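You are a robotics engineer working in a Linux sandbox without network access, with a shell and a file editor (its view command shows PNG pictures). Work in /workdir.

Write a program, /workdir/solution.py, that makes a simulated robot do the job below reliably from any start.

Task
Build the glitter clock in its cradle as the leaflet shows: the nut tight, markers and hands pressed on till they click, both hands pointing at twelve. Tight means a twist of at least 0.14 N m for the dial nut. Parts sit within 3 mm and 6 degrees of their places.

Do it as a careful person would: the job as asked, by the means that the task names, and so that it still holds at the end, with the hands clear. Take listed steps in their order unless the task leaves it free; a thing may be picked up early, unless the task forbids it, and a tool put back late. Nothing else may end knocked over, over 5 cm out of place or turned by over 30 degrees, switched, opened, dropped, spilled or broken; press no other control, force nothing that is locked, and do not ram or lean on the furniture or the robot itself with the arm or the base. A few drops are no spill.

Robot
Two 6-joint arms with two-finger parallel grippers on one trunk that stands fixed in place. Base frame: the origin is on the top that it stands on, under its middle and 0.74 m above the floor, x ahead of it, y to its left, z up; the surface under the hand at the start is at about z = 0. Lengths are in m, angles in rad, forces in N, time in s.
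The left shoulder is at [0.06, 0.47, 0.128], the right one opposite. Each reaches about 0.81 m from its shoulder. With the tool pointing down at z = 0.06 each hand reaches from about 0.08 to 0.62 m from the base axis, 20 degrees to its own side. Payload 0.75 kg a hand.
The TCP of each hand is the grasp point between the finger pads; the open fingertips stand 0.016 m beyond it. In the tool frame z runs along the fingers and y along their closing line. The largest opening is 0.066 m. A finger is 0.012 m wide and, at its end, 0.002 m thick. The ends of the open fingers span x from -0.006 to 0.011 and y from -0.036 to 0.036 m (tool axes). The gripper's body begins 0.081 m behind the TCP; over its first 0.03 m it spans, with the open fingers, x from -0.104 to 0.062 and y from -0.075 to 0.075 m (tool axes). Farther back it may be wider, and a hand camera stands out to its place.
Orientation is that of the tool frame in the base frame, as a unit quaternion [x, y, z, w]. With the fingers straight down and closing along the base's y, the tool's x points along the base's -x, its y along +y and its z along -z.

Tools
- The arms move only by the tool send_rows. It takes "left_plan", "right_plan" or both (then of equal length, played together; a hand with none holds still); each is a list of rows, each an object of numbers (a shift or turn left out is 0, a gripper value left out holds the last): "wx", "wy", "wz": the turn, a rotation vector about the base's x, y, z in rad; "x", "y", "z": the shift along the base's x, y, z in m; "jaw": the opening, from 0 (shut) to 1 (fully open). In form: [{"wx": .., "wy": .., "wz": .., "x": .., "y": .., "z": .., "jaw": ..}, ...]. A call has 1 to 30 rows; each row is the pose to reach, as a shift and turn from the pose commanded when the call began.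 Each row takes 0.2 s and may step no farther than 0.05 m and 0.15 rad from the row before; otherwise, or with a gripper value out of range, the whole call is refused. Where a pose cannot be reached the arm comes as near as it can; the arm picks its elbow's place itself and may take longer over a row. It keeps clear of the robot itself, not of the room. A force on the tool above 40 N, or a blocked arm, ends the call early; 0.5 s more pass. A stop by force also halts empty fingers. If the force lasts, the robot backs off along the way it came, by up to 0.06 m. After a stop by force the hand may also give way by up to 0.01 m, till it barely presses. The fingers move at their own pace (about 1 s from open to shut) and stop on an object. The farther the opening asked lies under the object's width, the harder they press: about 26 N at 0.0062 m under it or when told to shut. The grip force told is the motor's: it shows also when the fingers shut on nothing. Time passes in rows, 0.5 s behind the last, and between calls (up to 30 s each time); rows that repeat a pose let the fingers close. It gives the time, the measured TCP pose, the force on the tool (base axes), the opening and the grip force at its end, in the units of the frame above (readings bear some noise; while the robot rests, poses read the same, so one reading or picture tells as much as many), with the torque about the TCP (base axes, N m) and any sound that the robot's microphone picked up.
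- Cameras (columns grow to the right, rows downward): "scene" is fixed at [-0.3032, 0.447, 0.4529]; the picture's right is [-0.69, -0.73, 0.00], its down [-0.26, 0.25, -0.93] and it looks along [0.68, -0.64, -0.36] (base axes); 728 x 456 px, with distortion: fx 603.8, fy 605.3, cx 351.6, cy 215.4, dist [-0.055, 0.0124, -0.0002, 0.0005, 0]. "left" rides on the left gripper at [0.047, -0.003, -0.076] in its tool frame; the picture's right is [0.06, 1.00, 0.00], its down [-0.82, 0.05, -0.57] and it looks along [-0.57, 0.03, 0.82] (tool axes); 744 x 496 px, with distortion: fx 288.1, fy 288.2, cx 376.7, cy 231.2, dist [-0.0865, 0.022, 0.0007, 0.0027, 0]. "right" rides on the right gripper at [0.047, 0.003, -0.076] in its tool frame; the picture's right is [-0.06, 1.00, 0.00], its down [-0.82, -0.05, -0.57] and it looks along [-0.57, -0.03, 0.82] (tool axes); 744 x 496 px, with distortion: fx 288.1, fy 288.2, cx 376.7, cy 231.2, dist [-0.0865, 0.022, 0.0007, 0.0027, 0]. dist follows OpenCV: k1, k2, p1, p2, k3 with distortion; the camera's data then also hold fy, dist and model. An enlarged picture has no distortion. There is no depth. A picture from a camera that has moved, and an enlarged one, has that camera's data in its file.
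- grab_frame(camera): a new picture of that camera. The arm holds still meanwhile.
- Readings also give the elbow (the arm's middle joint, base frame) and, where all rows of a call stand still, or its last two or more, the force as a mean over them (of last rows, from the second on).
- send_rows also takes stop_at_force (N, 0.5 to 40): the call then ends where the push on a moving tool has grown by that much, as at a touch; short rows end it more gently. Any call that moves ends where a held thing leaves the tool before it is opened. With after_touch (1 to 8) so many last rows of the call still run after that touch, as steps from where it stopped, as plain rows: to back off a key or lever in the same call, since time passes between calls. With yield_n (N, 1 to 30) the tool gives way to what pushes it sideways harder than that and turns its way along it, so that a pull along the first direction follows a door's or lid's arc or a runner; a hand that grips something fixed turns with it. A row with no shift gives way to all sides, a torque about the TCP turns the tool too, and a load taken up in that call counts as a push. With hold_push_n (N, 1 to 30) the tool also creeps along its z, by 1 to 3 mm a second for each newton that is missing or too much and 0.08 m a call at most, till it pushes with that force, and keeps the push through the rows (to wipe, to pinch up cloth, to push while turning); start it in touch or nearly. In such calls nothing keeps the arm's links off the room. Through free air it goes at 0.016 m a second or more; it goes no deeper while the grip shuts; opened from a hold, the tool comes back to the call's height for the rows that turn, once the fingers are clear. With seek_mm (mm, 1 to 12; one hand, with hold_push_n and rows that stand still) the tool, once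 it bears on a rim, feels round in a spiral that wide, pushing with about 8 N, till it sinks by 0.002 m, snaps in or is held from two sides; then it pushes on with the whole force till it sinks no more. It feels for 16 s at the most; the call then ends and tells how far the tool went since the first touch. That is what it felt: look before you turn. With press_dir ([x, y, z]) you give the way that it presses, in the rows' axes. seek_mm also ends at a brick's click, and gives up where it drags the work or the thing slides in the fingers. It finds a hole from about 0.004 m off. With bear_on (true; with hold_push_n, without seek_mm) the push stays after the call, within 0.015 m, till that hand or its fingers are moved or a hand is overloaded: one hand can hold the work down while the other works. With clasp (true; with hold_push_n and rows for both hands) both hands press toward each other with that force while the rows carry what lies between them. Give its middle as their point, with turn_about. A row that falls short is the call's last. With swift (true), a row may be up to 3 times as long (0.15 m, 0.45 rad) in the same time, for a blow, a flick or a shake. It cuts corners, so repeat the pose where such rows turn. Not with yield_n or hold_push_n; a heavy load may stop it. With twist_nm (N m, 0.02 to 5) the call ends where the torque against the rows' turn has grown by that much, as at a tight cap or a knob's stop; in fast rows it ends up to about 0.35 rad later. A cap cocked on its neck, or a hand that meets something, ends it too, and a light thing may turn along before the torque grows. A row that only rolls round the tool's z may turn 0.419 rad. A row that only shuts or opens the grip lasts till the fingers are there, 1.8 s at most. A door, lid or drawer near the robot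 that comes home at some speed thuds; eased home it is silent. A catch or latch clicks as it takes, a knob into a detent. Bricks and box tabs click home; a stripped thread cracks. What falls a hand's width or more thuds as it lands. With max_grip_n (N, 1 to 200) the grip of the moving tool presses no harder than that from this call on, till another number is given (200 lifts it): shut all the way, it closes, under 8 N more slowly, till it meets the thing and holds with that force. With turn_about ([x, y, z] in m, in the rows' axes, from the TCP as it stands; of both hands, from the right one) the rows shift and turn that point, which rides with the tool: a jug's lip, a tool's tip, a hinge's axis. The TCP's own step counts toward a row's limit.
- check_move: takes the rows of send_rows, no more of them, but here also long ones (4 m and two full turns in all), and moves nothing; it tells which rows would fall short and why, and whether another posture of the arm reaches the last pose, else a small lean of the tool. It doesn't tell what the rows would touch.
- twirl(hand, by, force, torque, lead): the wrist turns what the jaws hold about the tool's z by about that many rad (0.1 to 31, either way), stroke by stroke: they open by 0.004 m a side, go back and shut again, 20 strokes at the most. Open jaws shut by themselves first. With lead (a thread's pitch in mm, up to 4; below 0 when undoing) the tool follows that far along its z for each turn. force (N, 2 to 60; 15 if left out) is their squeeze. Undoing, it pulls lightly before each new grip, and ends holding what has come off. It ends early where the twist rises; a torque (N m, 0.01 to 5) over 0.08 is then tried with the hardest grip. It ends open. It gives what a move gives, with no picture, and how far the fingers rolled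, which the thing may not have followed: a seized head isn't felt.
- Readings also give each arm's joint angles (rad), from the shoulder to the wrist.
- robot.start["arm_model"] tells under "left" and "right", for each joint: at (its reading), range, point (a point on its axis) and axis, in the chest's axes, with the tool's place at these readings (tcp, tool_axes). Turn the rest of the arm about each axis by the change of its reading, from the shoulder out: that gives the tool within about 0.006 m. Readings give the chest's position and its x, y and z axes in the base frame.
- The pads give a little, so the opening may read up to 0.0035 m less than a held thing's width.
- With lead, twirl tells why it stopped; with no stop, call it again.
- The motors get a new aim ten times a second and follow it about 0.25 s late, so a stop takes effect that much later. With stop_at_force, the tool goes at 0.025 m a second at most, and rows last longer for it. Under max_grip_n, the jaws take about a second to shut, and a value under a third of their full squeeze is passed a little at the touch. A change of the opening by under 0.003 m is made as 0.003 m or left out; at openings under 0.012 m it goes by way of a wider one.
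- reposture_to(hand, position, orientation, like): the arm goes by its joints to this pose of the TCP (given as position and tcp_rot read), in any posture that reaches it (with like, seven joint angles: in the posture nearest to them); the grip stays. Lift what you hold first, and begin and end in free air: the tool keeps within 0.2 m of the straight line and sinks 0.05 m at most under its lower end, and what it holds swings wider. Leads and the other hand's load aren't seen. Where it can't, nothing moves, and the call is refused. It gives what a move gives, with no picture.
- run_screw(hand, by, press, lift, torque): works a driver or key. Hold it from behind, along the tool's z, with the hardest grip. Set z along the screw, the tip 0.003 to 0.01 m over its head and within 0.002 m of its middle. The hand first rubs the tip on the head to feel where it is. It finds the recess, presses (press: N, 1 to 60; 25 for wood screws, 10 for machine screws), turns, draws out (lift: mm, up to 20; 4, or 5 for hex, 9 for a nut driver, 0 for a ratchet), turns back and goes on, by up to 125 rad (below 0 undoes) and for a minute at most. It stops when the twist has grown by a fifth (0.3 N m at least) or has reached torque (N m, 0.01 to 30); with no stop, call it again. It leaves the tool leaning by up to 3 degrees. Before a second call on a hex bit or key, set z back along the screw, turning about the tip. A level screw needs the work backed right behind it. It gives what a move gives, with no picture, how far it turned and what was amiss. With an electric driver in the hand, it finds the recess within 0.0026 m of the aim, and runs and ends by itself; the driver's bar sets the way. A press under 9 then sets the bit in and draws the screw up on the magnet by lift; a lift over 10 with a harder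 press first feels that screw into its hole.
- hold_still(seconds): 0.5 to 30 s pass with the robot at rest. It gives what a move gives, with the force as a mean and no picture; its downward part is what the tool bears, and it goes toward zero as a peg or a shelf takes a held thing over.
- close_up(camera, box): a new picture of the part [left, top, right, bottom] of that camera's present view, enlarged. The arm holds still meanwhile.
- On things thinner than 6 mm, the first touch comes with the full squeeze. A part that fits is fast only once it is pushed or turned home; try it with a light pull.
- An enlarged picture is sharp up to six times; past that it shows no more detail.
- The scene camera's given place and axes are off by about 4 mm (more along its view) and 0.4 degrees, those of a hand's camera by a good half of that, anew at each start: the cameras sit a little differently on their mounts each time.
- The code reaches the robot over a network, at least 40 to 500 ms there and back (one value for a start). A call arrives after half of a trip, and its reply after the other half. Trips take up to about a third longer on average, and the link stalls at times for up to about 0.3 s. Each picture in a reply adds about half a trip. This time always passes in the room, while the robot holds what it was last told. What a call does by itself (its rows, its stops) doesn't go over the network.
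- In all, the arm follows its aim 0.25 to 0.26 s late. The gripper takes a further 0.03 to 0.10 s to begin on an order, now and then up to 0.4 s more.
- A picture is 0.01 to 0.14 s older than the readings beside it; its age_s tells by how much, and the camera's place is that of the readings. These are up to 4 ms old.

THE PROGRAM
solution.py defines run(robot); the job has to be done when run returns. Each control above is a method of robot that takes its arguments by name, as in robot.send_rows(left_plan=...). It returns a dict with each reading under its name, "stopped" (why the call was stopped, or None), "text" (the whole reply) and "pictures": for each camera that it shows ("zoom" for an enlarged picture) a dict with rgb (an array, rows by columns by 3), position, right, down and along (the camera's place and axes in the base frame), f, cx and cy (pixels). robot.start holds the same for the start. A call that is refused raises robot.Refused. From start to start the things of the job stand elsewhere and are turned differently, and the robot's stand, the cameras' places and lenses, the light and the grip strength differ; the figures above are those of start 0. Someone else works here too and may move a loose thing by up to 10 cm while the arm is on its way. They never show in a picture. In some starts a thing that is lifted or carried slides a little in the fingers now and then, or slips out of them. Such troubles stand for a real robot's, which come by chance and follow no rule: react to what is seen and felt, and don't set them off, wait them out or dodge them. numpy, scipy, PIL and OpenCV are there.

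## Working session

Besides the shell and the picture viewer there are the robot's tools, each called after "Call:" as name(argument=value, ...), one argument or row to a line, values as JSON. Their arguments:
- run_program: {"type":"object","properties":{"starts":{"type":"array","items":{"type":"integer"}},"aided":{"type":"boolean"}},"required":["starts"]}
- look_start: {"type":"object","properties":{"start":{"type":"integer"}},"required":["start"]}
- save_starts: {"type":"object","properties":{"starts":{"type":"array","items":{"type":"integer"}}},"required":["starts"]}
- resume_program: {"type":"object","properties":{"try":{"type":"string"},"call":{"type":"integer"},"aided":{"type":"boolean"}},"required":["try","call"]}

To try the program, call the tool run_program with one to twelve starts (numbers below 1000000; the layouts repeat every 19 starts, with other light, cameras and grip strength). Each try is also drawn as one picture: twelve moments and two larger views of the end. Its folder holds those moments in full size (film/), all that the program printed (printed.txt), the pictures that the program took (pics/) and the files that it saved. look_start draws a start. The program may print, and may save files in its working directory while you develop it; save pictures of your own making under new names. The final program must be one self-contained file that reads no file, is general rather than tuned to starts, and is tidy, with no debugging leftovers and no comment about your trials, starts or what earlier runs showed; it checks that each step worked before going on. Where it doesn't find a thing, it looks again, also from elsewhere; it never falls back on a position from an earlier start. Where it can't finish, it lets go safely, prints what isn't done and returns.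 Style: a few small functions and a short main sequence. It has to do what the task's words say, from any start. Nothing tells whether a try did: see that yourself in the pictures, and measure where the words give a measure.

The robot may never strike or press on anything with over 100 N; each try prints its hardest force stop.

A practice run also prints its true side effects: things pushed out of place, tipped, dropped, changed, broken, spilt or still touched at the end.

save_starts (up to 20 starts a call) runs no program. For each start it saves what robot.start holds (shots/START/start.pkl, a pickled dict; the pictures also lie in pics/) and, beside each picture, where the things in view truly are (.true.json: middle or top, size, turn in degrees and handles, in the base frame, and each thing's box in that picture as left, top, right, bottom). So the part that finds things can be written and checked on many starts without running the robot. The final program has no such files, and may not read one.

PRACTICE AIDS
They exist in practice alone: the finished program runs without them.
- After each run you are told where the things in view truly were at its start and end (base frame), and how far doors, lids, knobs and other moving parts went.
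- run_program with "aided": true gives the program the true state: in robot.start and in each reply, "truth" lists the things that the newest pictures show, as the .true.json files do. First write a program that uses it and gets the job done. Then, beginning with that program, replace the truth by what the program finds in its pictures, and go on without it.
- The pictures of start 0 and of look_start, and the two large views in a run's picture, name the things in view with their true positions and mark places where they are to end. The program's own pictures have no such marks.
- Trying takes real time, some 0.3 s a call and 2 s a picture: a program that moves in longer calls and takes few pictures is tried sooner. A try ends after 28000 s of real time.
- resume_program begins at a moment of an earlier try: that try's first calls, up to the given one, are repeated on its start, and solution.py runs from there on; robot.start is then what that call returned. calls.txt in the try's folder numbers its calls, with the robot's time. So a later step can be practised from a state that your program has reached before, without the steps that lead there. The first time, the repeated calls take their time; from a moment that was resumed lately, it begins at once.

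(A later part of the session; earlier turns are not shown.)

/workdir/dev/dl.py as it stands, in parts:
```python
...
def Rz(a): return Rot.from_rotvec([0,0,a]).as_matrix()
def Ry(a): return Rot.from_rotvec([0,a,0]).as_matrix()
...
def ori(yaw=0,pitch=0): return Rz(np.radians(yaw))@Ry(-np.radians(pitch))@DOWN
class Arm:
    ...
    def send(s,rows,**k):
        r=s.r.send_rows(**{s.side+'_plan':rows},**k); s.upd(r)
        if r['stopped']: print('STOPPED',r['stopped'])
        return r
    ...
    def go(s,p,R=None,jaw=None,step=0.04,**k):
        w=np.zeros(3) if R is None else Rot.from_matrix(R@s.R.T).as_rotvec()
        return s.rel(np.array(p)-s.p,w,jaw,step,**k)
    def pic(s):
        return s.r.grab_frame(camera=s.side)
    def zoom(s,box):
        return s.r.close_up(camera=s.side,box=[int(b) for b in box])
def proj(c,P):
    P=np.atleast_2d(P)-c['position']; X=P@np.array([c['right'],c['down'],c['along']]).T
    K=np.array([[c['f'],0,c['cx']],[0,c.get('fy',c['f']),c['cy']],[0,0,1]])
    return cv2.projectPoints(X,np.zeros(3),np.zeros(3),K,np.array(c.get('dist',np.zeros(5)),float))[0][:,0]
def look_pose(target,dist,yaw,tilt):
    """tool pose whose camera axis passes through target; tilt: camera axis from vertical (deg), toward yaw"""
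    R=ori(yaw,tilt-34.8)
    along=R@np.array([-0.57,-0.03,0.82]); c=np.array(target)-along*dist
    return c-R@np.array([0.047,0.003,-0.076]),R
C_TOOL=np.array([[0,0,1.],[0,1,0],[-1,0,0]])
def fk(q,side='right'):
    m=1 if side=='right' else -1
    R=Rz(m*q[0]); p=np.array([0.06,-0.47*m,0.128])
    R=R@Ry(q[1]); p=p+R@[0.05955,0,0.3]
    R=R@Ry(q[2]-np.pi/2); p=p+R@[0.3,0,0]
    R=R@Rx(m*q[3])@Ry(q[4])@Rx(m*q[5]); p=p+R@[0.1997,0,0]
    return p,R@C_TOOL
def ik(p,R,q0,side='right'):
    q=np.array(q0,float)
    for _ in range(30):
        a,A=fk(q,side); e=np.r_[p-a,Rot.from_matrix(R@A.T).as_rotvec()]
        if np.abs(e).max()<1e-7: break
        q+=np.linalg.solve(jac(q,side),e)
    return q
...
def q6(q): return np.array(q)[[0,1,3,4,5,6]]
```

```bash
cd /workdir; cat runs/006_start0/printed.txt; cat runs/006_start0/calls.txt | head -8; python3 - <<'E'
import pickle,numpy as np
np.set_printoptions(precision=1,suppress=True,linewidth=160)
L=pickle.load(open('runs/006_start0/log.pkl','rb'))
for l in L[:12]: print(l['tag'],(l['qr']-L[0]['qc'])*1e3,(l['q']-L[0]['qc'])*1e3, l['pic']['position']*1e3)
E
```

```text
[ 0.2663 -0.2333  0.3359] [ 0.2664 -0.2331  0.3359]
a cmd [0. 0. 0. 0. 0. 0.] meas [  0.5 -17.8  -9.5   9.1  17.8  -6.4] [1.  0.4 4.1] 0.03
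hold cmd [0. 0. 0. 0. 0. 0.] meas [ -1.9 -15.6  -4.8   9.1  10.9  -6.9] [-0.3  0.6  3.3] -0.02
4 cmd [4. 4. 4. 8. 8. 8.] meas [ -2.  -14.8   0.3  14.6  12.2  -0.9] [ 1.2 -1.4  2.8] -0.02
8 cmd [ 8.  8.  8. 16. 16. 16.] meas [  0.  -12.3   6.6  21.3  16.5   4.9] [ 1.9 -0.4  2.2] 0.01
12 cmd [12. 12. 12. 24. 24. 24.] meas [ 3.1 -5.9 10.2 33.4 24.7 11.9] [1.5 1.3 2.9] -0.01
16 cmd [16. 16. 16. 32. 32. 32.] meas [ 4.6  0.6 13.2 38.  38.7 18. ] [ 0.  -0.5  3.3] -0.02
20 cmd [20. 20. 20. 40. 40. 40.] meas [ 9.5  0.7 16.2 44.8 46.4 28.7] [1.1 0.2 3.4] 0.02
24 cmd [24. 24. 24. 48. 48. 48.] meas [11.   4.9 21.6 52.1 49.7 35.7] [ 1.8 -0.2  3.2] 0.01
28 cmd [28. 28. 28. 56. 56. 56.] meas [16.   6.2 28.3 59.8 54.4 44. ] [ 1.4 -0.5  3.9] 0.01
32 cmd [32. 32. 32. 64. 64. 64.] meas [19.7 10.  32.7 68.6 64.7 50.8] [ 0.9 -0.5  2.2] 0.04
28 cmd [28. 28. 28. 56. 56. 56.] meas [20.2 11.8 33.2 62.8 65.4 51.2] [-2.2 -1.   0.9] -0.02
24 cmd [24. 24. 24. 48. 48. 48.] meas [17.6 11.6 33.7 58.2 56.1 43.9] [-3.2  1.8  0.1] -0.03
20 cmd [20. 20. 20. 40. 40. 40.] meas [12.7 12.  32.6 51.7 39.9 30.8] [-3.2  0.1 -0.3] -0.05
16 cmd [16. 16. 16. 32. 32. 32.] meas [10.1 11.9 31.5 41.9 36.8 27.6] [-4.2 -0.2 -2.3] -0.04
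12 cmd [12. 12. 12. 24. 24. 24.] meas [ 4.9 13.8 26.9 34.9 28.8 16.7] [-1.2  0.4 -2.3] -0.01
8 cmd [ 8.  8.  8. 16. 16. 16.] meas [ 1.8 12.7 24.4 28.  21.3  6. ] [-0.5  0.4 -2.3] -0.04
4 cmd [4. 4. 4. 8. 8. 8.] meas [-4.4 11.5 17.  21.2 18.9 -3.8] [-1.3  0.  -4.7] -0.04
0 cmd [0. 0. 0. 0. 0. 0.] meas [-5.9 10.6 16.8  8.2  7.8 -4.8] [ 0.9 -1.2 -4.5] -0.04
-4 cmd [-4. -4. -4. -8. -8. -8.] meas [ -9.5   9.2  13.    1.5  -0.2 -14. ] [-0.2  1.2 -5. ] -0.04
-8 cmd [ -8.  -8.  -8. -16. -16. -16.] meas [-15.3   5.    8.9  -5.7  -9.  -23.3] [ 0.4  0.5 -4.9] -0.03
-12 cmd [-12. -12. -12. -24. -24. -24.] meas [-19.7  -0.9   5.3 -10.2 -15.2 -34.1] [ 0.   0.8 -4.8] -0.06
-16 cmd [-16. -16. -16. -32. -32. -32.] meas [-24.9  -4.7   3.3 -16.6 -24.7 -43. ] [ 0.   0.6 -4.2] -0.05
-20 cmd [-20. -20. -20. -40. -40. -40.] meas [-31.2  -8.9  -3.6 -23.4 -35.2 -56.9] [ 0.6  0.5 -2.8] 0.0
-24 cmd [-24. -24. -24. -48. -48. -48.] meas [-32.6 -10.4  -9.5 -35.4 -38.6 -62.2] [ 1.   0.6 -4.8] -0.06
-28 cmd [-28. -28. -28. -56. -56. -56.] meas [-35.6 -16.7 -11.4 -41.5 -48.1 -68.9] [-0.1  0.9 -4.7] -0.06
-32 cmd [-32. -32. -32. -64. -64. -64.] meas [-43.5 -18.9 -17.1 -44.4 -56.4 -85.9] [-0.4  0.4 -3.9] -0.03
-24 cmd [-24. -24. -24. -48. -48. -48.] meas [-35.6 -20.  -19.  -40.4 -45.2 -65.6] [ 2.2  0.  -2.3] 0.04
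-16 cmd [-16. -16. -16. -32. -32. -32.] meas [-27.2 -21.5 -13.8 -22.2 -32.7 -47.6] [4.7 0.1 1.6] 0.06
-8 cmd [ -8.  -8.  -8. -16. -16. -16.] meas [-18.5 -22.7 -10.   -8.9 -12.6 -33.5] [ 0.4 -0.3  2.3] 0.06
0 cmd [0. 0. 0. 0. 0. 0.] meas [ -7.  -21.5   7.1   6.1  -0.7 -13.1] [-2.5 -1.4  1.2] 0.05
8 cmd [ 8.  8.  8. 16. 16. 16.] meas [  1.3 -10.1  10.3  17.9  15.2   3.3] [ 0.7 -0.8  2.6] 0.03
16 cmd [16. 16. 16. 32. 32. 32.] meas [ 6.  -3.4 17.4 37.3 34.6 19.5] [ 0.6 -1.4  2.3] 0.05
24 cmd [24. 24. 24. 48. 48. 48.] meas [11.7  3.4 26.7 51.9 46.2 28.3] [ 1.3 -0.3  2.3] 0.03
32 cmd [32. 32. 32. 64. 64. 64.] meas [22.  10.  36.  70.8 60.9 50.2] [1.  0.2 3. ] 0.03
0 cmd [0. 0. 0. 0. 0. 0.] meas [-0.4 10.3 18.3  8.7  8.6 -1.5] [ 0.   1.  -4.2] -0.05
hold cmd [0. 0. 0. 0. 0. 0.] meas [-3.5  8.2 12.4  6.9  6.7 -3.9] [ 2.9  0.4 -1.7] 0.02
1 2.7 s send_rows
2 5.1 s send_rows
3 5.4 s grab_frame
4 8.3 s hold_still
5 8.6 s grab_frame
6 9.7 s send_rows
7 10.0 s grab_frame
8 11.2 s send_rows
a [  0.9 -18.7  -9.8   9.   17.8  -6.1] [  0.5 -17.8  -9.5   9.1  17.8  -6.4] [ 311.9 -417.4  213. ]
hold [ -3.1 -15.7  -5.8  10.   12.8  -8.1] [ -1.9 -15.6  -4.8   9.1  10.9  -6.9] [ 311.5 -417.5  211.7]
4 [ -3.1 -15.7   1.2  14.   12.8  -1.1] [ -2.  -14.8   0.3  14.6  12.2  -0.9] [ 310.  -416.8  210.4]
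8 [  0.9 -11.7   6.2  21.   16.8   5.9] [  0.  -12.3   6.6  21.3  16.5   4.9] [ 308.1 -415.   208.4]
12 [ 2.9 -4.7  9.2 33.  24.8  9.9] [ 3.1 -5.9 10.2 33.4 24.7 11.9] [ 306.8 -412.9  206.6]
16 [ 5.9  0.3 13.2 37.  38.8 19.9] [ 4.6  0.6 13.2 38.  38.7 18. ] [ 304.3 -411.4  205.3]
20 [ 9.9  2.3 14.2 45.  47.8 28.9] [ 9.5  0.7 16.2 44.8 46.4 28.7] [ 302.7 -409.6  204.8]
24 [10.9  5.3 21.2 52.  51.8 33.9] [11.   4.9 21.6 52.1 49.7 35.7] [ 301.1 -408.   202.9]
28 [16.9  7.3 28.2 59.  54.8 43.9] [16.   6.2 28.3 59.8 54.4 44. ] [ 298.3 -405.8  201.4]
32 [19.9 10.3 32.2 68.  65.8 50.9] [19.7 10.  32.7 68.6 64.7 50.8] [ 296.8 -403.8  200.4]
28 [19.9 12.3 32.2 63.  65.8 50.9] [20.2 11.8 33.2 62.8 65.4 51.2] [ 296.6 -404.8  200. ]
24 [17.9 12.3 32.2 58.  58.8 42.9] [17.6 11.6 33.7 58.2 56.1 43.9] [ 298.  -406.2  199.4]
```

View /workdir/runs/006_start0/pics/003_right.png

```text
The path /workdir/runs/006_start0/pics/003_right.png does not exist. Please provide a valid path.
```

```bash
cd /workdir; ls runs/006_start0/pics | head -12; cat > /tmp/t.py <<'E'
import pickle,numpy as np,cv2
from scipy.spatial.transform import Rotation as Rot
np.set_printoptions(precision=2,suppress=True,linewidth=160)
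import sys; sys.path.insert(0,'/workdir/dev')
from dl import *
np.set_printoptions(precision=1,suppress=True,linewidth=160)
L=pickle.load(open('runs/006_start0/log.pkl','rb'))
cv2.imwrite('/tmp/a.png',L[0]['pic']['rgb'][:,:,::-1])
pc=np.array([0.047,0.003,-0.076]); Rc=np.array([[-0.06,0.998,0],[-0.8176,-0.049,-0.5736],[-0.5725,-0.0344,0.8192]]).T
Rc=Rot.from_matrix(Rc).as_matrix()
for l in L:
    c=l['pic']; Rw=np.array([c['right'],c['down'],c['along']]).T; R=Rot.from_matrix(Rw@Rc.T).as_matrix(); p=c['position']-R@pc
    q=ik(p,R,l['q'])
    print(l['tag'],(q-l['qc'])*1e3,(q-l['q'])*1e3,(q-l['qr'])*1e3,l['t'],c['age_s'])
E
python3 /tmp/t.py
```

```text
000_left.json
000_left.png
000_right.json
000_right.png
000_scene.json
000_scene.png
004_right.json
004_right.png
006_right.json
006_right.png
008_right.json
008_right.png
a [ -3.9 -17.2  -8.1   9.7  12.3 -10.4] [-4.4  0.6  1.5  0.6 -5.5 -3.9] [-4.8  1.5  1.7  0.7 -5.5 -4.2] 5.1 0.055
hold [ -4.1 -16.   -4.4   9.9   9.8 -10.7] [-2.3 -0.4  0.4  0.8 -1.1 -3.9] [-1.  -0.3  1.4 -0.1 -3.  -2.6] 8.3 0.034
4 [ -7.8 -20.   -2.5   5.9   3.  -11.6] [-1.8 -1.2  1.2 -0.7 -1.2 -2.7] [-0.7 -0.4  0.3 -0.1 -1.9 -2.4] 9.7 0.041
8 [ -8.3 -21.   -0.1   4.5  -1.2 -12.4] [-0.4 -0.7  1.3 -0.8 -1.7 -1.4] [-1.2 -1.4  1.6 -0.5 -2.1 -2.3] 11.2 0.029
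12 [-11.3 -17.7  -1.8  10.9  -0.5 -17.8] [-2.3  0.2  0.1  1.6 -1.2 -5.7] [-2.1 -1.   1.   1.9 -1.3 -3.7] 12.6 0.047
16 [-10.9 -17.2  -1.7   4.8   5.6 -13.6] [ 0.5 -1.8  1.1 -1.1 -1.1  0.4] [-0.8 -1.6  1.1 -0.2 -1.2 -1.5] 14.1 0.044
20 [-12.1 -19.4  -3.1   4.5   5.2 -14.1] [-1.6 -0.2  0.6 -0.4 -1.2 -2.8] [-2.  -1.8  2.6 -0.5 -2.6 -3. ] 15.5 0.028
24 [-13.8 -19.4  -1.7   3.9   0.9 -15.6] [-0.8 -0.3  0.8 -0.2 -0.9 -3.3] [-0.6 -0.7  1.1 -0.1 -2.9 -1.5] 16.9 0.049
28 [-12.3 -21.3   1.4   3.    1.  -14.6] [-0.3  0.5  1.1 -0.8  2.6 -2.6] [-1.2 -0.6  1.1 -0.   2.2 -2.5] 18.3 0.037
32 [-13.6 -21.4   0.3   4.4  -0.  -15.3] [-1.2  0.5 -0.4 -0.2 -0.7 -2.1] [-1.4  0.2  0.1  0.4 -1.9 -2.1] 19.8 0.024
28 [ -9.8 -17.3   5.5   5.7   8.3  -7.8] [-2.  -1.2  0.3 -1.1 -1.1 -3. ] [-1.7 -1.7  1.3 -1.3 -1.5 -2.6] 21.2 0.055
24 [ -8.6 -12.2   8.6   9.5   8.6  -8.5] [-2.2  0.2 -1.1 -0.8  0.5 -4.4] [-2.4 -0.6  0.3 -0.5 -2.2 -3.3] 22.6 0.053
20 [ -8.7  -8.6  12.9  11.6  -1.3 -11.4] [-1.4 -0.6  0.2 -0.2 -1.2 -2.2] [-1.6 -1.   0.6 -0.4 -2.1 -1.3] 24.0 0.027
16 [-7.5 -3.7 13.9  9.4  5.6 -7.1] [-1.6  0.4 -1.6 -0.6  0.8 -2.6] [-1.3 -0.  -0.4 -0.6 -1.2 -1.9] 25.5 0.034
12 [ -9.   -0.2  16.7  10.9   1.  -12. ] [-1.9 -2.   1.8  0.1 -3.8 -4.7] [-0.9 -0.6  1.4 -0.1 -1.8 -2.9] 26.9 0.055
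8 [ -7.6   3.3  17.2  12.4   3.1 -12. ] [-1.4 -1.5  0.7  0.4 -2.2 -2. ] [-0.4 -1.1 -0.1  0.4 -2.8 -1.9] 28.4 0.039
4 [-10.9   7.   13.   13.9   8.8 -16.5] [-2.6 -0.5  0.   0.7 -2.2 -4.8] [-2.8 -1.3 -1.2 -1.1 -1.1 -2.4] 29.8 0.037
0 [-8.1 10.4 15.2  8.4  8.8 -9.6] [-2.2 -0.2 -1.5  0.1  0.9 -4.8] [-2.  -1.9  1.  -0.6 -2.1 -1.5] 31.2 0.044
-4 [-7.4 12.8 16.4  9.7  6.8 -9.4] [-1.9 -0.3 -0.6  0.2 -1.  -3.4] [-1.3 -1.5  1.1 -0.3 -2.  -2.3] 32.7 0.032
-8 [-10.5  12.4  15.8  11.    7.7 -13.5] [-3.2 -0.6 -1.   0.7  0.8 -6.2] [-3.4 -0.9 -0.4 -0.  -2.1 -4.4] 34.1 0.03
-12 [ -9.7  10.   17.5  13.2   8.1 -13.8] [-2.  -1.1  0.2 -0.5 -0.7 -3.7] [-3.5 -0.3 -0.7 -0.8 -2.8 -3.6] 35.5 0.037
-16 [-11.2  10.7  16.2  16.1   6.8 -16.3] [-2.3 -0.6 -3.1  0.8 -0.5 -5.3] [-2.1 -0.7 -2.   0.1 -2.  -3.2] 37.0 0.055
-20 [-14.   11.8  14.4  16.3   4.8 -22. ] [-2.8  0.8 -2.  -0.3 -0.  -5.1] [-2.8 -1.5 -0.9  0.3 -3.  -4.9] 38.6 0.046
-24 [-11.4  13.6  12.   13.7  10.  -19.2] [-2.8 -0.  -2.4  1.   0.6 -5. ] [-3.3  0.2 -2.2  0.7 -1.8 -3.1] 40.0 0.043
-28 [-10.8  11.7  15.4  17.1   7.3 -20.5] [-3.2  0.4 -1.3  2.6 -0.6 -7.6] [-2.7 -0.6  0.1  1.1 -2.5 -4.4] 41.5 0.027
-32 [-13.2  11.9  14.2  18.2   6.1 -24.7] [-1.6 -1.2 -0.8 -1.4 -1.5 -2.8] [-2.  -2.4  0.9 -1.8 -2.7 -2.6] 43.0 0.025
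-24 [-13.5   2.6   5.5   8.5   1.9 -20.6] [-1.9 -1.4  0.6  0.9 -0.9 -3. ] [-1.4 -0.7  0.3  0.5 -1.9 -2.4] 44.4 0.033
-16 [-11.   -5.7   2.2  10.3   0.7 -17.6] [ 0.2 -0.2  0.   0.5  1.5 -2. ] [ 0.2 -1.   1.   1.3 -1.1 -3.4] 45.9 0.04
-8 [-12.2 -14.1  -2.6   7.7   4.6 -21.9] [-1.7  0.6 -0.6  0.6  1.2 -4.5] [-2.  -1.4  1.2  0.7 -0.2 -1.8] 47.3 0.051
0 [ -7.3 -20.7   7.4   5.3   2.1 -14.6] [-0.3  0.7  0.3 -0.8  2.7 -1.5] [-1.1 -0.1  1.2  0.3  1.2 -3.4] 48.9 0.039
8 [ -8.8 -17.9   3.4   2.9  -0.3 -15.9] [-2.1  0.2  1.1  1.   0.5 -3.3] [-1.7  0.8  0.1 -0.1  0.8 -2.8] 50.3 0.026
16 [-11.4 -20.1   2.6   4.8   0.9 -15. ] [-1.4 -0.7  1.2 -0.5 -1.7 -2.5] [-1.3 -0.5  2.4 -0.2 -0.9 -2.8] 51.7 0.047
24 [-12.3 -19.8   2.    5.4  -0.9 -22.4] [-0.1  0.7 -0.7  1.5  0.9 -2.7] [-1.2 -1.2  0.8  1.4 -0.7 -1.3] 53.2 0.034
32 [-12.4 -22.7   4.4   9.1  -3.5 -19.3] [-2.4 -0.7  0.4  2.3 -0.4 -5.5] [-2.2 -1.   1.2  1.1 -1.3 -1.2] 54.6 0.042
0 [-2.  11.1 16.4  7.   7.9 -5.5] [-1.7  0.8 -1.9 -1.8 -0.7 -4. ] [-0.9 -1.3  0.2 -2.  -2.9 -2.3] 56.2 0.053
hold [-4.9  7.9 12.2  7.3  6.1 -7.2] [-1.4 -0.4 -0.2  0.4 -0.6 -3.3] [-1.8 -1.5  1.   0.3 -1.8 -3.1] 62.4 0.033
```

View /tmp/a.png

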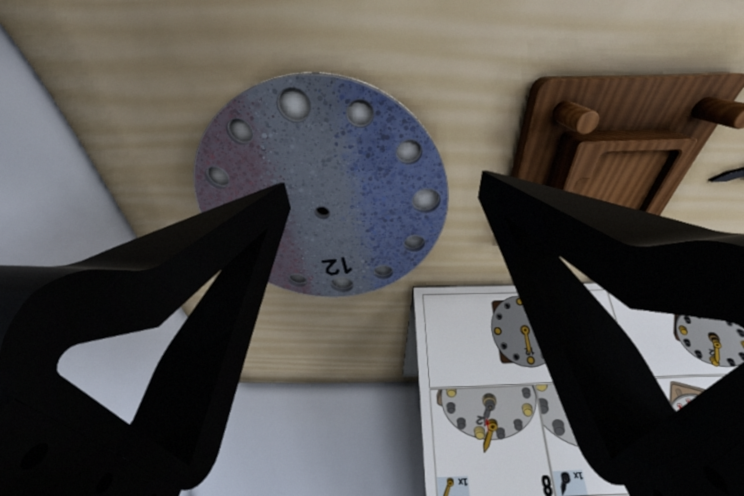

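```bash
cd /workdir; cat >> dev/dl.py <<'E'
class J(Arm):
    def __init__(s,robot,side):
        Arm.__init__(s,robot,side); s.qc=s.qm(); s.log=[]
    def to(s,q,n=None,hold=0,jaw=None,**k):
        a,A=fk(s.qc,s.side); q=np.array(q); N=1
        while True:
            P=[fk(s.qc+(q-s.qc)*t,s.side) for t in np.linspace(0,1,N+1)]
            if all(np.linalg.norm(P[i+1][0]-P[i][0])<0.045 and Rot.from_matrix(P[i+1][1]@P[i][1].T).magnitude()<0.145 for i in range(N)) and N>=(n or 1): break
            N+=1
        P=P[1:]+[P[-1]]*hold
        while P:
            part,P=P[:18],P[18:]
            rows=[dict(zip(('x','y','z','wx','wy','wz'),map(float,np.r_[b-a,Rot.from_matrix(B@A.T).as_rotvec()]))) for b,B in part]
            if jaw is not None:
                for r in rows: r['jaw']=jaw
            r=s.send(rows,**k); a,A=part[-1]
            if r['stopped']: s.qc=s.qm(); return r
        s.qc=q; return r
    def qm(s): return ik(s.p,s.R,q6(s.q),s.side)
    def rec(s,tag,target=None,half=None):
        r=s.pic(); c=r['pictures'][s.side]; z=None
        if target is not None:
            u,v=proj(c,np.array(target))[0]; h=half*288/np.linalg.norm(np.array(target)-c['position'])
            try: z=s.zoom([max(0,u-h*1.2),max(0,v-h),min(743,u+h*1.2),min(495,v+h)])['pictures']['zoom']
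            except Exception as e: print(e)
        s.log.append(dict(tag=tag,side=s.side,qc=s.qc.copy(),q=s.qm(),qr=q6(s.q),f=s.f,tq=s.tq,pic=c,zoom=z,w=s.w,truth=r.get('truth')))
def aik(p,R,side='right'):
    m=1 if side=='right' else -1
    F=R@C_TOOL.T; w=np.array(p)-0.1997*F[:,0]-[0.06,-0.47*m,0.128]
    a=np.arctan2(w[1],w[0]); r=np.hypot(w[0],w[1]); d=np.linalg.norm(w); l1=np.hypot(0.05955,0.3); l2=0.3
    if d>l1+l2-1e-4: return None
    q2=np.arctan2(r,w[2])-np.arccos((l1**2+d*d-l2**2)/(2*l1*d))-np.arctan2(0.05955,0.3)
    q3=np.pi-np.arccos((l1**2+l2**2-d*d)/(2*l1*l2))+np.arctan2(0.05955,0.3)
    M=(Rz(a)@Ry(q2+q3-np.pi/2)).T@F
    e=Rot.from_matrix(M).as_euler('XYX')
    return np.array([m*a,q2,q3,m*e[0],e[1],m*e[2]])
LO=np.array([-3.05,-1.81,0.035,-3.05,-1.83,-3.05]); HI=np.array([3.05,1.22,3.1,3.05,2.19,3.05])
def okq(q): return q is not None and np.all(q>LO+0.03) and np.all(q<HI-0.03)
E
cat > solution.py <<'E'
import sys; sys.path.insert(0,'/workdir/dev')
from dl import *
def run(robot):
    L=Arm(robot,'left'); R=J(robot,'right')
    T={t['name']:np.array(t['centre']) for t in robot.start['truth']}
    L.go([0.25,0.4,0.25],ori(0,0))
    rng=np.random.default_rng(1)
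    for name,N in (('glitter clock dial',16),('clock cradle',14)):
        t=T[name]; V=[]
        while len(V)<N:
            yaw=rng.uniform(-130,170); tilt=rng.uniform(5,50); dist=rng.uniform(0.16,0.3)
            p,Rm=look_pose(t,dist,yaw,tilt+rng.uniform(0,5)); p=p+Rm[:,0]*-0.25*dist
            q=aik(p,Rm)
            if okq(q) and p[2]>0.10 and q[1]>-0.35 and p[1]>-0.53 and p[0]<0.44 and abs(q[3])<1.2 and q[4]>0.4: V.append(q)
        V.sort(key=lambda q:q[5])
        for q in V:
            R.to(q,hold=1); R.rec(name,t,0.1)
    pickle.dump(R.log,open('log.pkl','wb'))
E
```

```text
(no output)
```

Call:
run_program(
  starts=[0,1,2,8,11],
  aided=true,
)

```text
start 0: the program ran to its end; ended at 94 s after 93 calls; force stops 0; side effects: none; picture: runs/007_start0/film.png
truly, at the start (base frame, m): clock cradle middle [0.404, -0.241, 0.021], turned -178.0 degrees; clock movement middle [0.113, -0.256, 0.024], turned -76.0 degrees; glitter clock dial middle [0.408, -0.453, 0.05], turned -84.0 degrees; dial nut middle [0.437, -0.04, 0.005], turned -122.0 degrees; small hour marker middle [0.192, 0.111, 0.007], turned 105.0 degrees; small hour marker middle [0.308, 0.034, 0.012], turned -90.0 degrees; large hour marker middle [0.308, 0.079, 0.012], turned -90.0 degrees; small hour marker middle [0.353, 0.034, 0.012], turned -90.0 degrees; small hour marker middle [0.263, -0.011, 0.012], turned -90.0 degrees; large hour marker middle [0.308, -0.056, 0.012], turned -90.0 degrees; small hour marker middle [0.236, -0.134, 0.007], turned 20.0 degrees; small hour marker middle [0.308, -0.011, 0.012], turned -90.0 degrees; large hour marker middle [0.317, -0.142, 0.008], turned 90.0 degrees; small hour marker middle [0.482, 0.025, 0.007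], turned -17.0 degrees; small hour marker middle [0.278, -0.198, 0.007], turned -131.0 degrees; large hour marker middle [0.113, -0.051, 0.008], turned 40.0 degrees
truly, at the end (base frame, m): clock cradle middle [0.404, -0.241, 0.021], turned -178.0 degrees; clock movement middle [0.113, -0.256, 0.024], turned -76.0 degrees; glitter clock dial middle [0.408, -0.453, 0.05], turned -84.0 degrees; dial nut middle [0.437, -0.04, 0.005], turned -122.0 degrees; small hour marker middle [0.192, 0.111, 0.007], turned 105.0 degrees; small hour marker middle [0.308, 0.034, 0.012], turned -90.0 degrees; large hour marker middle [0.308, 0.079, 0.012], turned -90.0 degrees; small hour marker middle [0.353, 0.034, 0.012], turned -90.0 degrees; small hour marker middle [0.263, -0.011, 0.012], turned -90.0 degrees; large hour marker middle [0.308, -0.056, 0.012], turned -90.0 degrees; small hour marker middle [0.236, -0.134, 0.007], turned 20.0 degrees; small hour marker middle [0.308, -0.011, 0.012], turned -90.0 degrees; large hour marker middle [0.317, -0.142, 0.008], turned 90.0 degrees; small hour marker middle [0.482, 0.025, 0.007], turned -17.0 degrees; small hour marker middle [0.278, -0.198, 0.007], turned -131.0 degrees; large hour marker middle [0.113, -0.051, 0.008], turned 40.0 degrees

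start 1: the program ran to its end; ended at 87 s after 93 calls; force stops 0; side effects: none; picture: runs/007_start1/film.png
truly, at the start (base frame, m): clock cradle middle [0.411, -0.211, 0.021], turned -12.0 degrees; clock movement middle [0.146, -0.276, 0.024], turned 57.0 degrees; glitter clock dial middle [0.349, -0.424, 0.05], turned -95.0 degrees; dial nut middle [0.481, -0.083, 0.005], turned 160.0 degrees; small hour marker middle [0.172, 0.055, 0.007], turned -145.0 degrees; small hour marker middle [0.308, 0.034, 0.012], turned -90.0 degrees; large hour marker middle [0.308, 0.079, 0.012], turned -90.0 degrees; small hour marker middle [0.353, 0.034, 0.012], turned -90.0 degrees; small hour marker middle [0.124, -0.111, 0.007], turned 24.0 degrees; large hour marker middle [0.273, -0.123, 0.008], turned -121.0 degrees; small hour marker middle [0.237, -0.162, 0.007], turned -11.0 degrees; small hour marker middle [0.299, -0.043, 0.013], turned 29.0 degrees; large hour marker middle [0.353, -0.011, 0.012], turned -90.0 degrees; small hour marker middle [0.4, 0.065, 0.007], turned 91.0 degrees; small hour marker middle [0.406, -0.09, 0.007], turned 102.0 degrees; large hour marker middle [0.263, 0.034, 0.012], turned -90.0 degrees
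truly, at the end (base frame, m): clock cradle middle [0.411, -0.211, 0.021], turned -12.0 degrees; clock movement middle [0.146, -0.276, 0.024], turned 57.0 degrees; glitter clock dial middle [0.349, -0.424, 0.05], turned -95.0 degrees; dial nut middle [0.481, -0.083, 0.005], turned 160.0 degrees; small hour marker middle [0.172, 0.055, 0.007], turned -145.0 degrees; small hour marker middle [0.308, 0.034, 0.012], turned -90.0 degrees; large hour marker middle [0.308, 0.079, 0.012], turned -90.0 degrees; small hour marker middle [0.353, 0.034, 0.012], turned -90.0 degrees; small hour marker middle [0.124, -0.111, 0.007], turned 24.0 degrees; large hour marker middle [0.273, -0.123, 0.008], turned -121.0 degrees; small hour marker middle [0.237, -0.162, 0.007], turned -11.0 degrees; small hour marker middle [0.299, -0.043, 0.013], turned 29.0 degrees; large hour marker middle [0.353, -0.011, 0.012], turned -90.0 degrees; small hour marker middle [0.4, 0.065, 0.007], turned 91.0 degrees; small hour marker middle [0.406, -0.09, 0.007], turned 102.0 degrees; large hour marker middle [0.263, 0.034, 0.012], turned -90.0 degrees

start 2: the program ran to its end; ended at 87 s after 93 calls; force stops 0; side effects: none; picture: runs/007_start2/film.png
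truly, at the start (base frame, m): clock cradle middle [0.303, -0.224, 0.021], turned 167.0 degrees; clock movement middle [0.104, -0.326, 0.024], turned 115.0 degrees; glitter clock dial middle [0.257, -0.463, 0.05], turned -79.0 degrees; dial nut middle [0.39, -0.088, 0.005], turned -15.0 degrees; small hour marker middle [0.061, -0.077, 0.007], turned -115.0 degrees; small hour marker middle [0.258, -0.016, 0.012], turned -90.0 degrees; large hour marker middle [0.258, 0.029, 0.012], turned -90.0 degrees; small hour marker middle [0.303, -0.016, 0.012], turned -90.0 degrees; small hour marker middle [0.117, -0.125, 0.007], turned -106.0 degrees; large hour marker middle [0.258, -0.106, 0.012], turned -90.0 degrees; small hour marker middle [0.138, -0.215, 0.007], turned 48.0 degrees; small hour marker middle [0.258, -0.061, 0.012], turned -90.0 degrees; large hour marker middle [0.384, -0.049, 0.008], turned 153.0 degrees; small hour marker middle [0.345, 0.011, 0.007], turned -67.0 degrees; small hour marker middle [0.303, -0.106, 0.012], turned -90.0 degrees; large hour marker middle [0.213, -0.016, 0.012], turned -90.0 degrees
truly, at the end (base frame, m): clock cradle middle [0.303, -0.224, 0.021], turned 167.0 degrees; clock movement middle [0.104, -0.326, 0.024], turned 115.0 degrees; glitter clock dial middle [0.257, -0.463, 0.05], turned -79.0 degrees; dial nut middle [0.39, -0.088, 0.005], turned -15.0 degrees; small hour marker middle [0.061, -0.077, 0.007], turned -115.0 degrees; small hour marker middle [0.258, -0.016, 0.012], turned -90.0 degrees; large hour marker middle [0.258, 0.029, 0.012], turned -90.0 degrees; small hour marker middle [0.303, -0.016, 0.012], turned -90.0 degrees; small hour marker middle [0.117, -0.125, 0.007], turned -106.0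 degrees; large hour marker middle [0.258, -0.106, 0.012], turned -90.0 degrees; small hour marker middle [0.138, -0.215, 0.007], turned 48.0 degrees; small hour marker middle [0.258, -0.061, 0.012], turned -90.0 degrees; large hour marker middle [0.384, -0.049, 0.008], turned 153.0 degrees; small hour marker middle [0.345, 0.011, 0.007], turned -67.0 degrees; small hour marker middle [0.303, -0.106, 0.012], turned -90.0 degrees; large hour marker middle [0.213, -0.016, 0.012], turned -90.0 degrees

start 8: the program ran to its end; ended at 117 s after 93 calls; force stops 0; side effects: none; picture: runs/007_start8/film.png
truly, at the start (base frame, m): clock cradle middle [0.401, -0.193, 0.021], turned -159.0 degrees; clock movement middle [0.25, -0.206, 0.024], turned -105.0 degrees; glitter clock dial middle [0.351, -0.458, 0.05], turned -106.0 degrees; dial nut middle [0.422, -0.066, 0.005], turned 115.0 degrees; small hour marker middle [0.17, -0.03, 0.007], turned 93.0 degrees; small hour marker middle [0.308, 0.034, 0.012], turned -90.0 degrees; large hour marker middle [0.308, 0.079, 0.012], turned -90.0 degrees; small hour marker middle [0.353, 0.034, 0.012], turned -90.0 degrees; small hour marker middle [0.263, -0.011, 0.012], turned -90.0 degrees; large hour marker middle [0.24, -0.098, 0.008], turned -94.0 degrees; small hour marker middle [0.244, -0.267, 0.007], turned -19.0 degrees; small hour marker middle [0.308, -0.011, 0.012], turned -90.0 degrees; large hour marker middle [0.44, -0.012, 0.008], turned 125.0 degrees; small hour marker middle [0.517, 0.075, 0.007], turned 153.0 degrees; small hour marker middle [0.38, -0.063, 0.007], turned 43.0 degrees; large hour marker middle [0.15, 0.056, 0.008], turned 51.0 degrees
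truly, at the end (base frame, m): clock cradle middle [0.401, -0.193, 0.021], turned -159.0 degrees; clock movement middle [0.25, -0.206, 0.024], turned -105.0 degrees; glitter clock dial middle [0.351, -0.458, 0.05], turned -106.0 degrees; dial nut middle [0.422, -0.066, 0.005], turned 115.0 degrees; small hour marker middle [0.17, -0.03, 0.007], turned 93.0 degrees; small hour marker middle [0.308, 0.034, 0.012], turned -90.0 degrees; large hour marker middle [0.308, 0.079, 0.012], turned -90.0 degrees; small hour marker middle [0.353, 0.034, 0.012], turned -90.0 degrees; small hour marker middle [0.263, -0.011, 0.012], turned -90.0 degrees; large hour marker middle [0.24, -0.098, 0.008], turned -94.0 degrees; small hour marker middle [0.244, -0.267, 0.007], turned -19.0 degrees; small hour marker middle [0.308, -0.011, 0.012], turned -90.0 degrees; large hour marker middle [0.44, -0.012, 0.008], turned 125.0 degrees; small hour marker middle [0.517, 0.075, 0.007], turned 153.0 degrees; small hour marker middle [0.38, -0.063, 0.007], turned 43.0 degrees; large hour marker middle [0.15, 0.056, 0.008], turned 51.0 degrees

start 11: the program ran to its end; ended at 110 s after 93 calls; force stops 0; side effects: none; picture: runs/007_start11/film.png
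truly, at the start (base frame, m): clock cradle middle [0.368, -0.194, 0.021], turned -90.0 degrees; clock movement middle [0.207, -0.298, 0.024], turned 171.0 degrees; glitter clock dial middle [0.389, -0.426, 0.05], turned -95.0 degrees; dial nut middle [0.419, -0.083, 0.005], turned -99.0 degrees; small hour marker middle [0.131, 0.056, 0.007], turned -178.0 degrees; small hour marker middle [0.308, 0.034, 0.012], turned -90.0 degrees; large hour marker middle [0.308, 0.079, 0.012], turned -90.0 degrees; small hour marker middle [0.353, 0.034, 0.012], turned -90.0 degrees; small hour marker middle [0.151, -0.015, 0.007], turned 36.0 degrees; large hour marker middle [0.308, -0.056, 0.012], turned -90.0 degrees; small hour marker middle [0.127, -0.145, 0.007], turned -74.0 degrees; small hour marker middle [0.293, -0.035, 0.015], turned 40.0 degrees; large hour marker middle [0.399, 0.011, 0.008], turned -82.0 degrees; small hour marker middle [0.353, 0.079, 0.012], turned -90.0 degrees; small hour marker middle [0.353, -0.056, 0.012], turned -90.0 degrees; large hour marker middle [0.101, -0.042, 0.008], turned 153.0 degrees
truly, at the end (base frame, m): clock cradle middle [0.368, -0.194, 0.021], turned -90.0 degrees; clock movement middle [0.207, -0.298, 0.024], turned 171.0 degrees; glitter clock dial middle [0.389, -0.426, 0.05], turned -95.0 degrees; dial nut middle [0.419, -0.083, 0.005], turned -99.0 degrees; small hour marker middle [0.131, 0.056, 0.007], turned -178.0 degrees; small hour marker middle [0.308, 0.034, 0.012], turned -90.0 degrees; large hour marker middle [0.308, 0.079, 0.012], turned -90.0 degrees; small hour marker middle [0.353, 0.034, 0.012], turned -90.0 degrees; small hour marker middle [0.151, -0.015, 0.007], turned 36.0 degrees;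 large hour marker middle [0.308, -0.056, 0.012], turned -90.0 degrees; small hour marker middle [0.127, -0.145, 0.007], turned -74.0 degrees; small hour marker middle [0.293, -0.035, 0.015], turned 40.0 degrees; large hour marker middle [0.399, 0.011, 0.008], turned -82.0 degrees; small hour marker middle [0.353, 0.079, 0.012], turned -90.0 degrees; small hour marker middle [0.353, -0.056, 0.012], turned -90.0 degrees; large hour marker middle [0.101, -0.042, 0.008], turned 153.0 degrees
```

```bash
cd /workdir; for s in 0 1 2 8 11; do stat -c '%y' runs/007_start$s/solution.py runs/007_start$s/log.pkl | cut -c12-19 | tr '\n' ' '; echo; done; python3 - <<'E'
import pickle,numpy as np,cv2
ims=[]
for s,ks in ((0,(1,8)),(1,(3,9)),(2,(5,12)),(8,(2,10)),(11,(4,14))):
    L=pickle.load(open(f'runs/007_start{s}/log.pkl','rb'))
    for k in ks:
        z=L[k]['zoom']['rgb']; M=np.zeros((560,700,3),np.uint8); z=z[:560,:700]; M[:z.shape[0],:z.shape[1]]=z; ims.append(M)
print(z.shape)
cv2.imwrite('/tmp/a.png',cv2.resize(np.vstack([np.hstack(ims[i*3:i*3+3]) for i in range(3)])[:,:,::-1],None,fx=0.85,fy=0.85,interpolation=cv2.INTER_AREA))
E
```

```text
22:53:13 22:54:06 
22:53:13 22:54:03 
22:53:13 22:54:05 
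22:53:20 22:54:14 
22:53:13 22:54:07 
(500, 700, 3)
```

View /tmp/a.png

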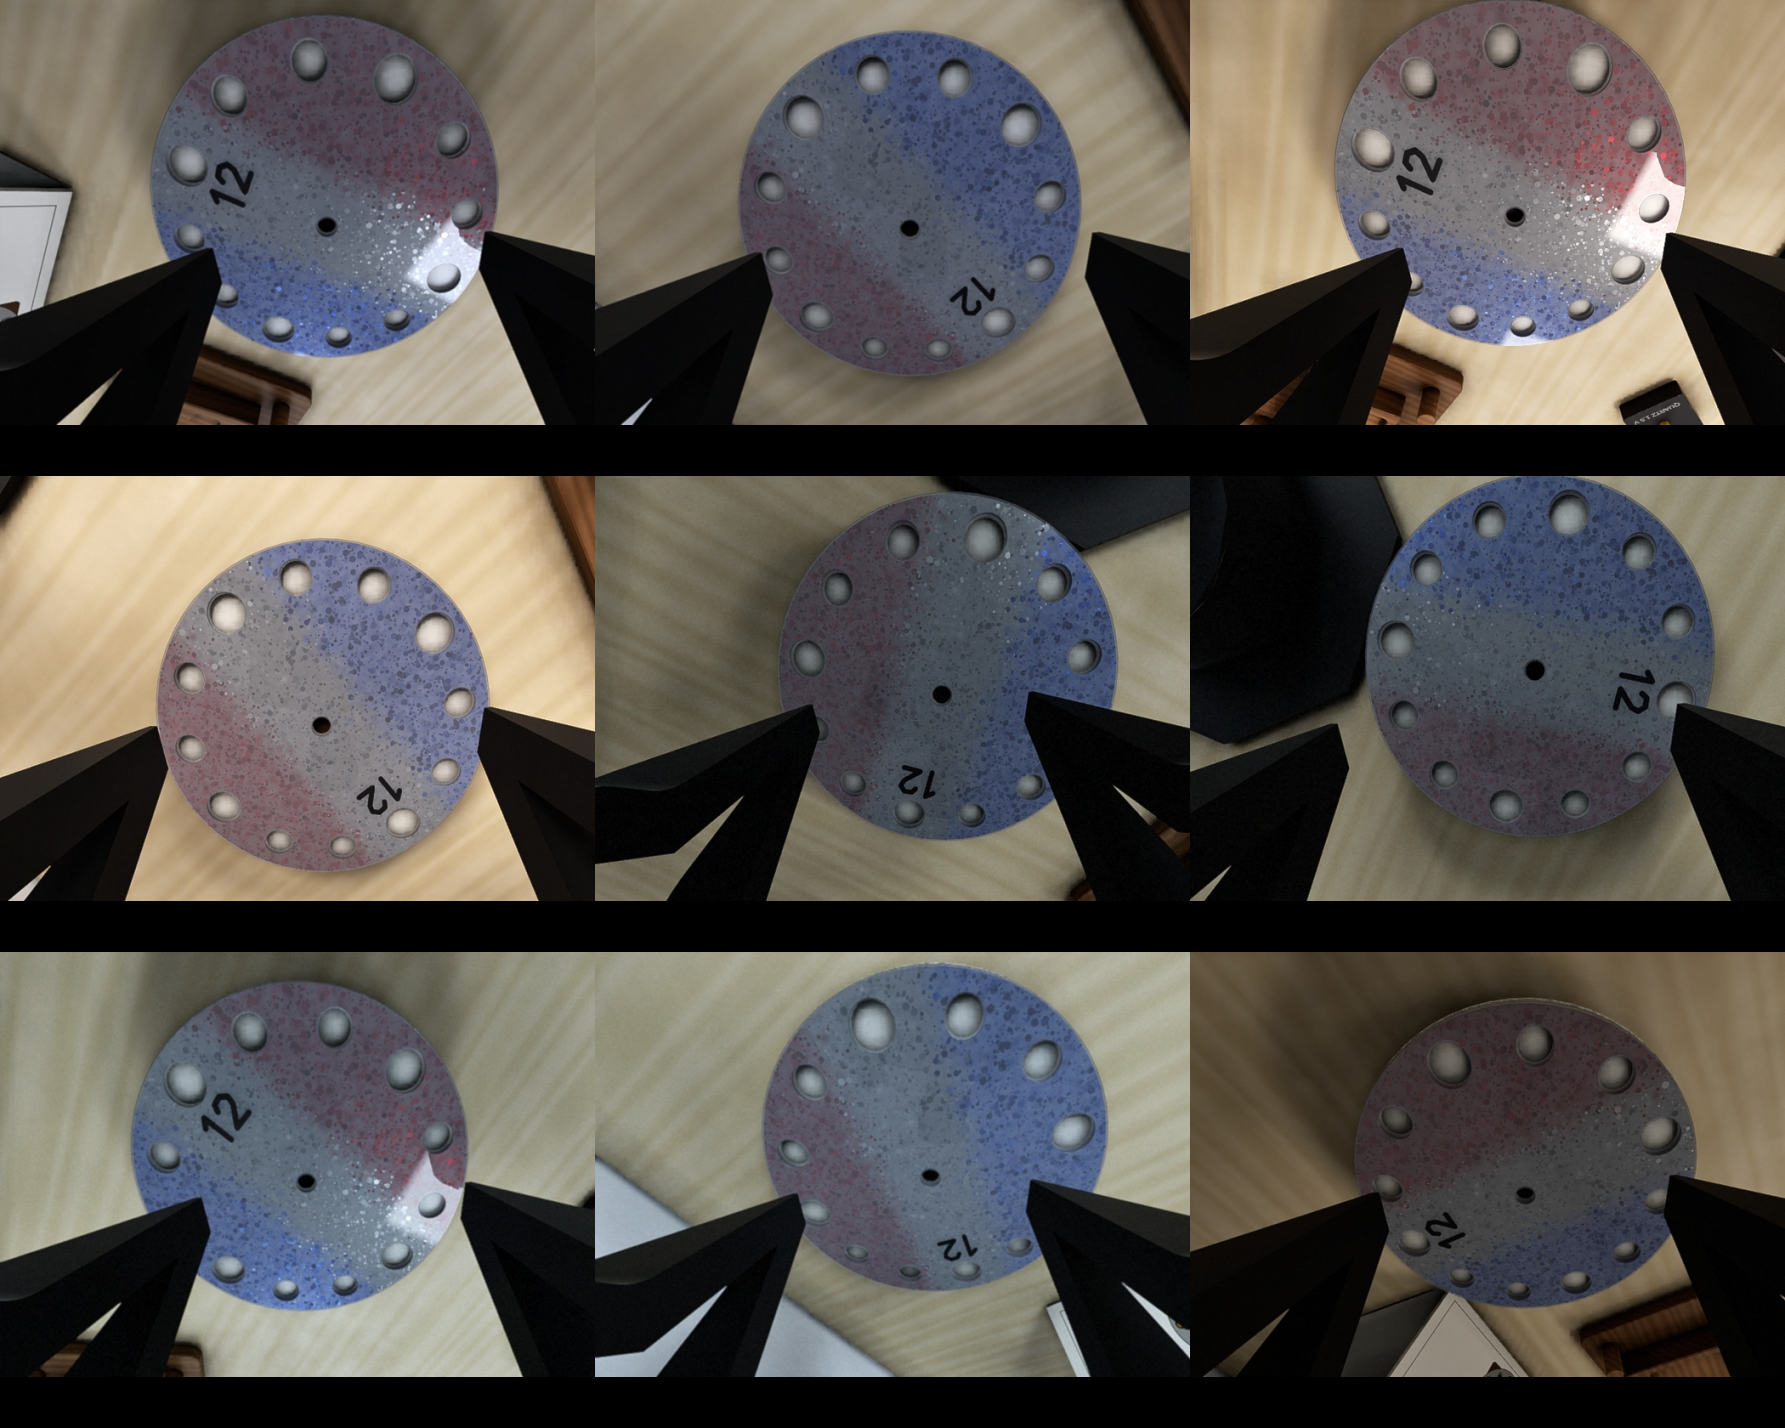

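```bash
cd /workdir; cat > dev/vw.py <<'E'
import numpy as np, cv2, pickle
from scipy.spatial.transform import Rotation as Rot
from scipy.optimize import least_squares
def pose(R=np.eye(3),p=(0,0,0)):
    T=np.eye(4); T[:3,:3]=R; T[:3,3]=p; return T
def exp6(x): return pose(Rot.from_rotvec(x[3:6]).as_matrix(),x[:3])
def log6(T): return np.r_[T[:3,3],Rot.from_matrix(T[:3,:3]).as_rotvec()]
def app(T,P): return P@T[:3,:3].T+T[:3,3]
inv=np.linalg.inv
class V:
    def __init__(s,c,T=None):
        s.rgb=c['rgb']; s.f=np.array([c['f'],c.get('fy',c['f'])]); s.c=np.array([c['cx'],c['cy']]); s.k=np.array(c.get('dist',np.zeros(5)),float)
        s.T0=pose(Rot.from_matrix(np.array([c['right'],c['down'],c['along']]).T).as_matrix(),c['position']); s.T=s.T0 if T is None else T
    def cam(s,X):
        x,y=X[...,0]/X[...,2],X[...,1]/X[...,2]; r=x*x+y*y; k=s.k; g=1+r*(k[0]+r*k[1])
        return np.stack([x*g+2*k[2]*x*y+k[3]*(r+2*x*x),y*g+k[2]*(r+2*y*y)+2*k[3]*x*y],-1)*s.f+s.c
    def proj(s,P): return s.cam(app(inv(s.T),np.asarray(P,float)))
    def rect(s,T,half,res):
        g=np.arange(-half,half+res/2,res); X,Y=np.meshgrid(g,-g); uv=s.proj(app(T,np.stack([X,Y,0*X],-1))).astype(np.float32)
        return cv2.remap(s.rgb,uv[...,0],uv[...,1],cv2.INTER_CUBIC)
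E
cat > dev/ba_dial.py <<'E'
import sys; sys.path.insert(0,'/workdir/dev')
from vw import *; from dl import Rz
from scipy.sparse import lil_matrix
s=int(sys.argv[1])
L=[l for l in pickle.load(open(f'runs/007_start{s}/log.pkl','rb')) if l['tag'].startswith('gl')]
t=[t for t in L[0]['truth'] if t['name'].startswith('gl')][0]
D=pose(Rz(np.radians(t['yaw'])),np.array(t['centre'])+[0,0,0.005])
vs=[V(l['zoom']) for l in L]; H=0.11; res=0.0003
sift=cv2.SIFT_create(contrastThreshold=0.01); F=[]
for v in vs:
    g=cv2.cvtColor(v.rect(D,H,res),cv2.COLOR_RGB2GRAY).astype(np.float32)+8; g=np.clip(128+300*np.log(g/cv2.GaussianBlur(g,(0,0),8)),0,255).astype(np.uint8)
    k,d=sift.detectAndCompute(g,None); xy=np.array([p.pt for p in k])*res-H; xy[:,1]*=-1
    F.append((xy,d,v.proj(app(D,np.c_[xy,0*xy[:,0]]))))
M=[]
for i in range(len(vs)):
  for j in range(i):
    m=[a for a,b in cv2.BFMatcher().knnMatch(F[i][1],F[j][1],2) if a.distance<0.8*b.distance]
    a=np.array([x.queryIdx for x in m]); b=np.array([x.trainIdx for x in m])
    if len(a)<20: continue
    ok=(np.linalg.norm(F[i][0][a]-F[j][0][b],axis=1)<0.04); a,b=a[ok],b[ok]
    Hh,inl=cv2.findHomography(F[i][0][a]*1e3,F[j][0][b]*1e3,cv2.RANSAC,0.3)
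    if inl is None or inl.sum()<25: continue
    inl=inl[:,0]>0; a,b=a[inl][:120],b[inl][:120]; M.append((i,j,(F[i][2][a]-vs[i].c)/vs[i].f,(F[j][2][b]-vs[j].c)/vs[j].f))
print(len(M),'pairs',np.mean([len(m[2]) for m in M]))
def onplane(T,n):
    d=np.c_[n,np.ones(len(n))]@T[:3,:3].T; return (T[:3,3]-d*(T[2,3]/d[:,2:]))[:,:2]
T0=[inv(D)@v.T0 for v in vs]
def f(x):
    T=[a@exp6(x[6*i:6*i+6]) for i,a in enumerate(T0)]; sc=np.mean([a[2,3] for a in T0])/np.mean([a[2,3] for a in T])
    return np.concatenate([((onplane(T[i],a)-onplane(T[j],b))*1e4*sc).ravel() for i,j,a,b in M]+[x*np.tile([3,3,3,.3,.3,.3],len(T0))])
r=least_squares(f,np.zeros(6*len(vs)),loss='soft_l1'); print('rms 0.1mm',np.sqrt(np.mean(r.fun**2)))
for i,v in enumerate(vs): v.T=T0[i]@exp6(r.x[6*i:6*i+6])
ims=[v.rect(np.eye(4),0.1,0.00015).astype(np.float32) for v in vs]
med=np.median(ims,0); 
pickle.dump(dict(T=[v.T for v in vs],med=med,D=D),open(f'/tmp/ba{s}.pkl','wb'))
cv2.imwrite(f'/tmp/med{s}.png',np.clip(med*1.6,0,255).astype(np.uint8)[:,:,::-1])
E
for s in 0 1; do python3 dev/ba_dial.py $s & done; wait; for s in 2 8; do python3 dev/ba_dial.py $s & done; wait; python3 dev/ba_dial.py 11
```

```text
120 pairs 119.85833333333333
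rms 0.1mm 0.9740589041983428
120 pairs 119.88333333333334
rms 0.1mm 0.9379202881031331
Still running in the background as job /tmp/bash_jobs.1000/87021279b6f8 (pid 1450).
```

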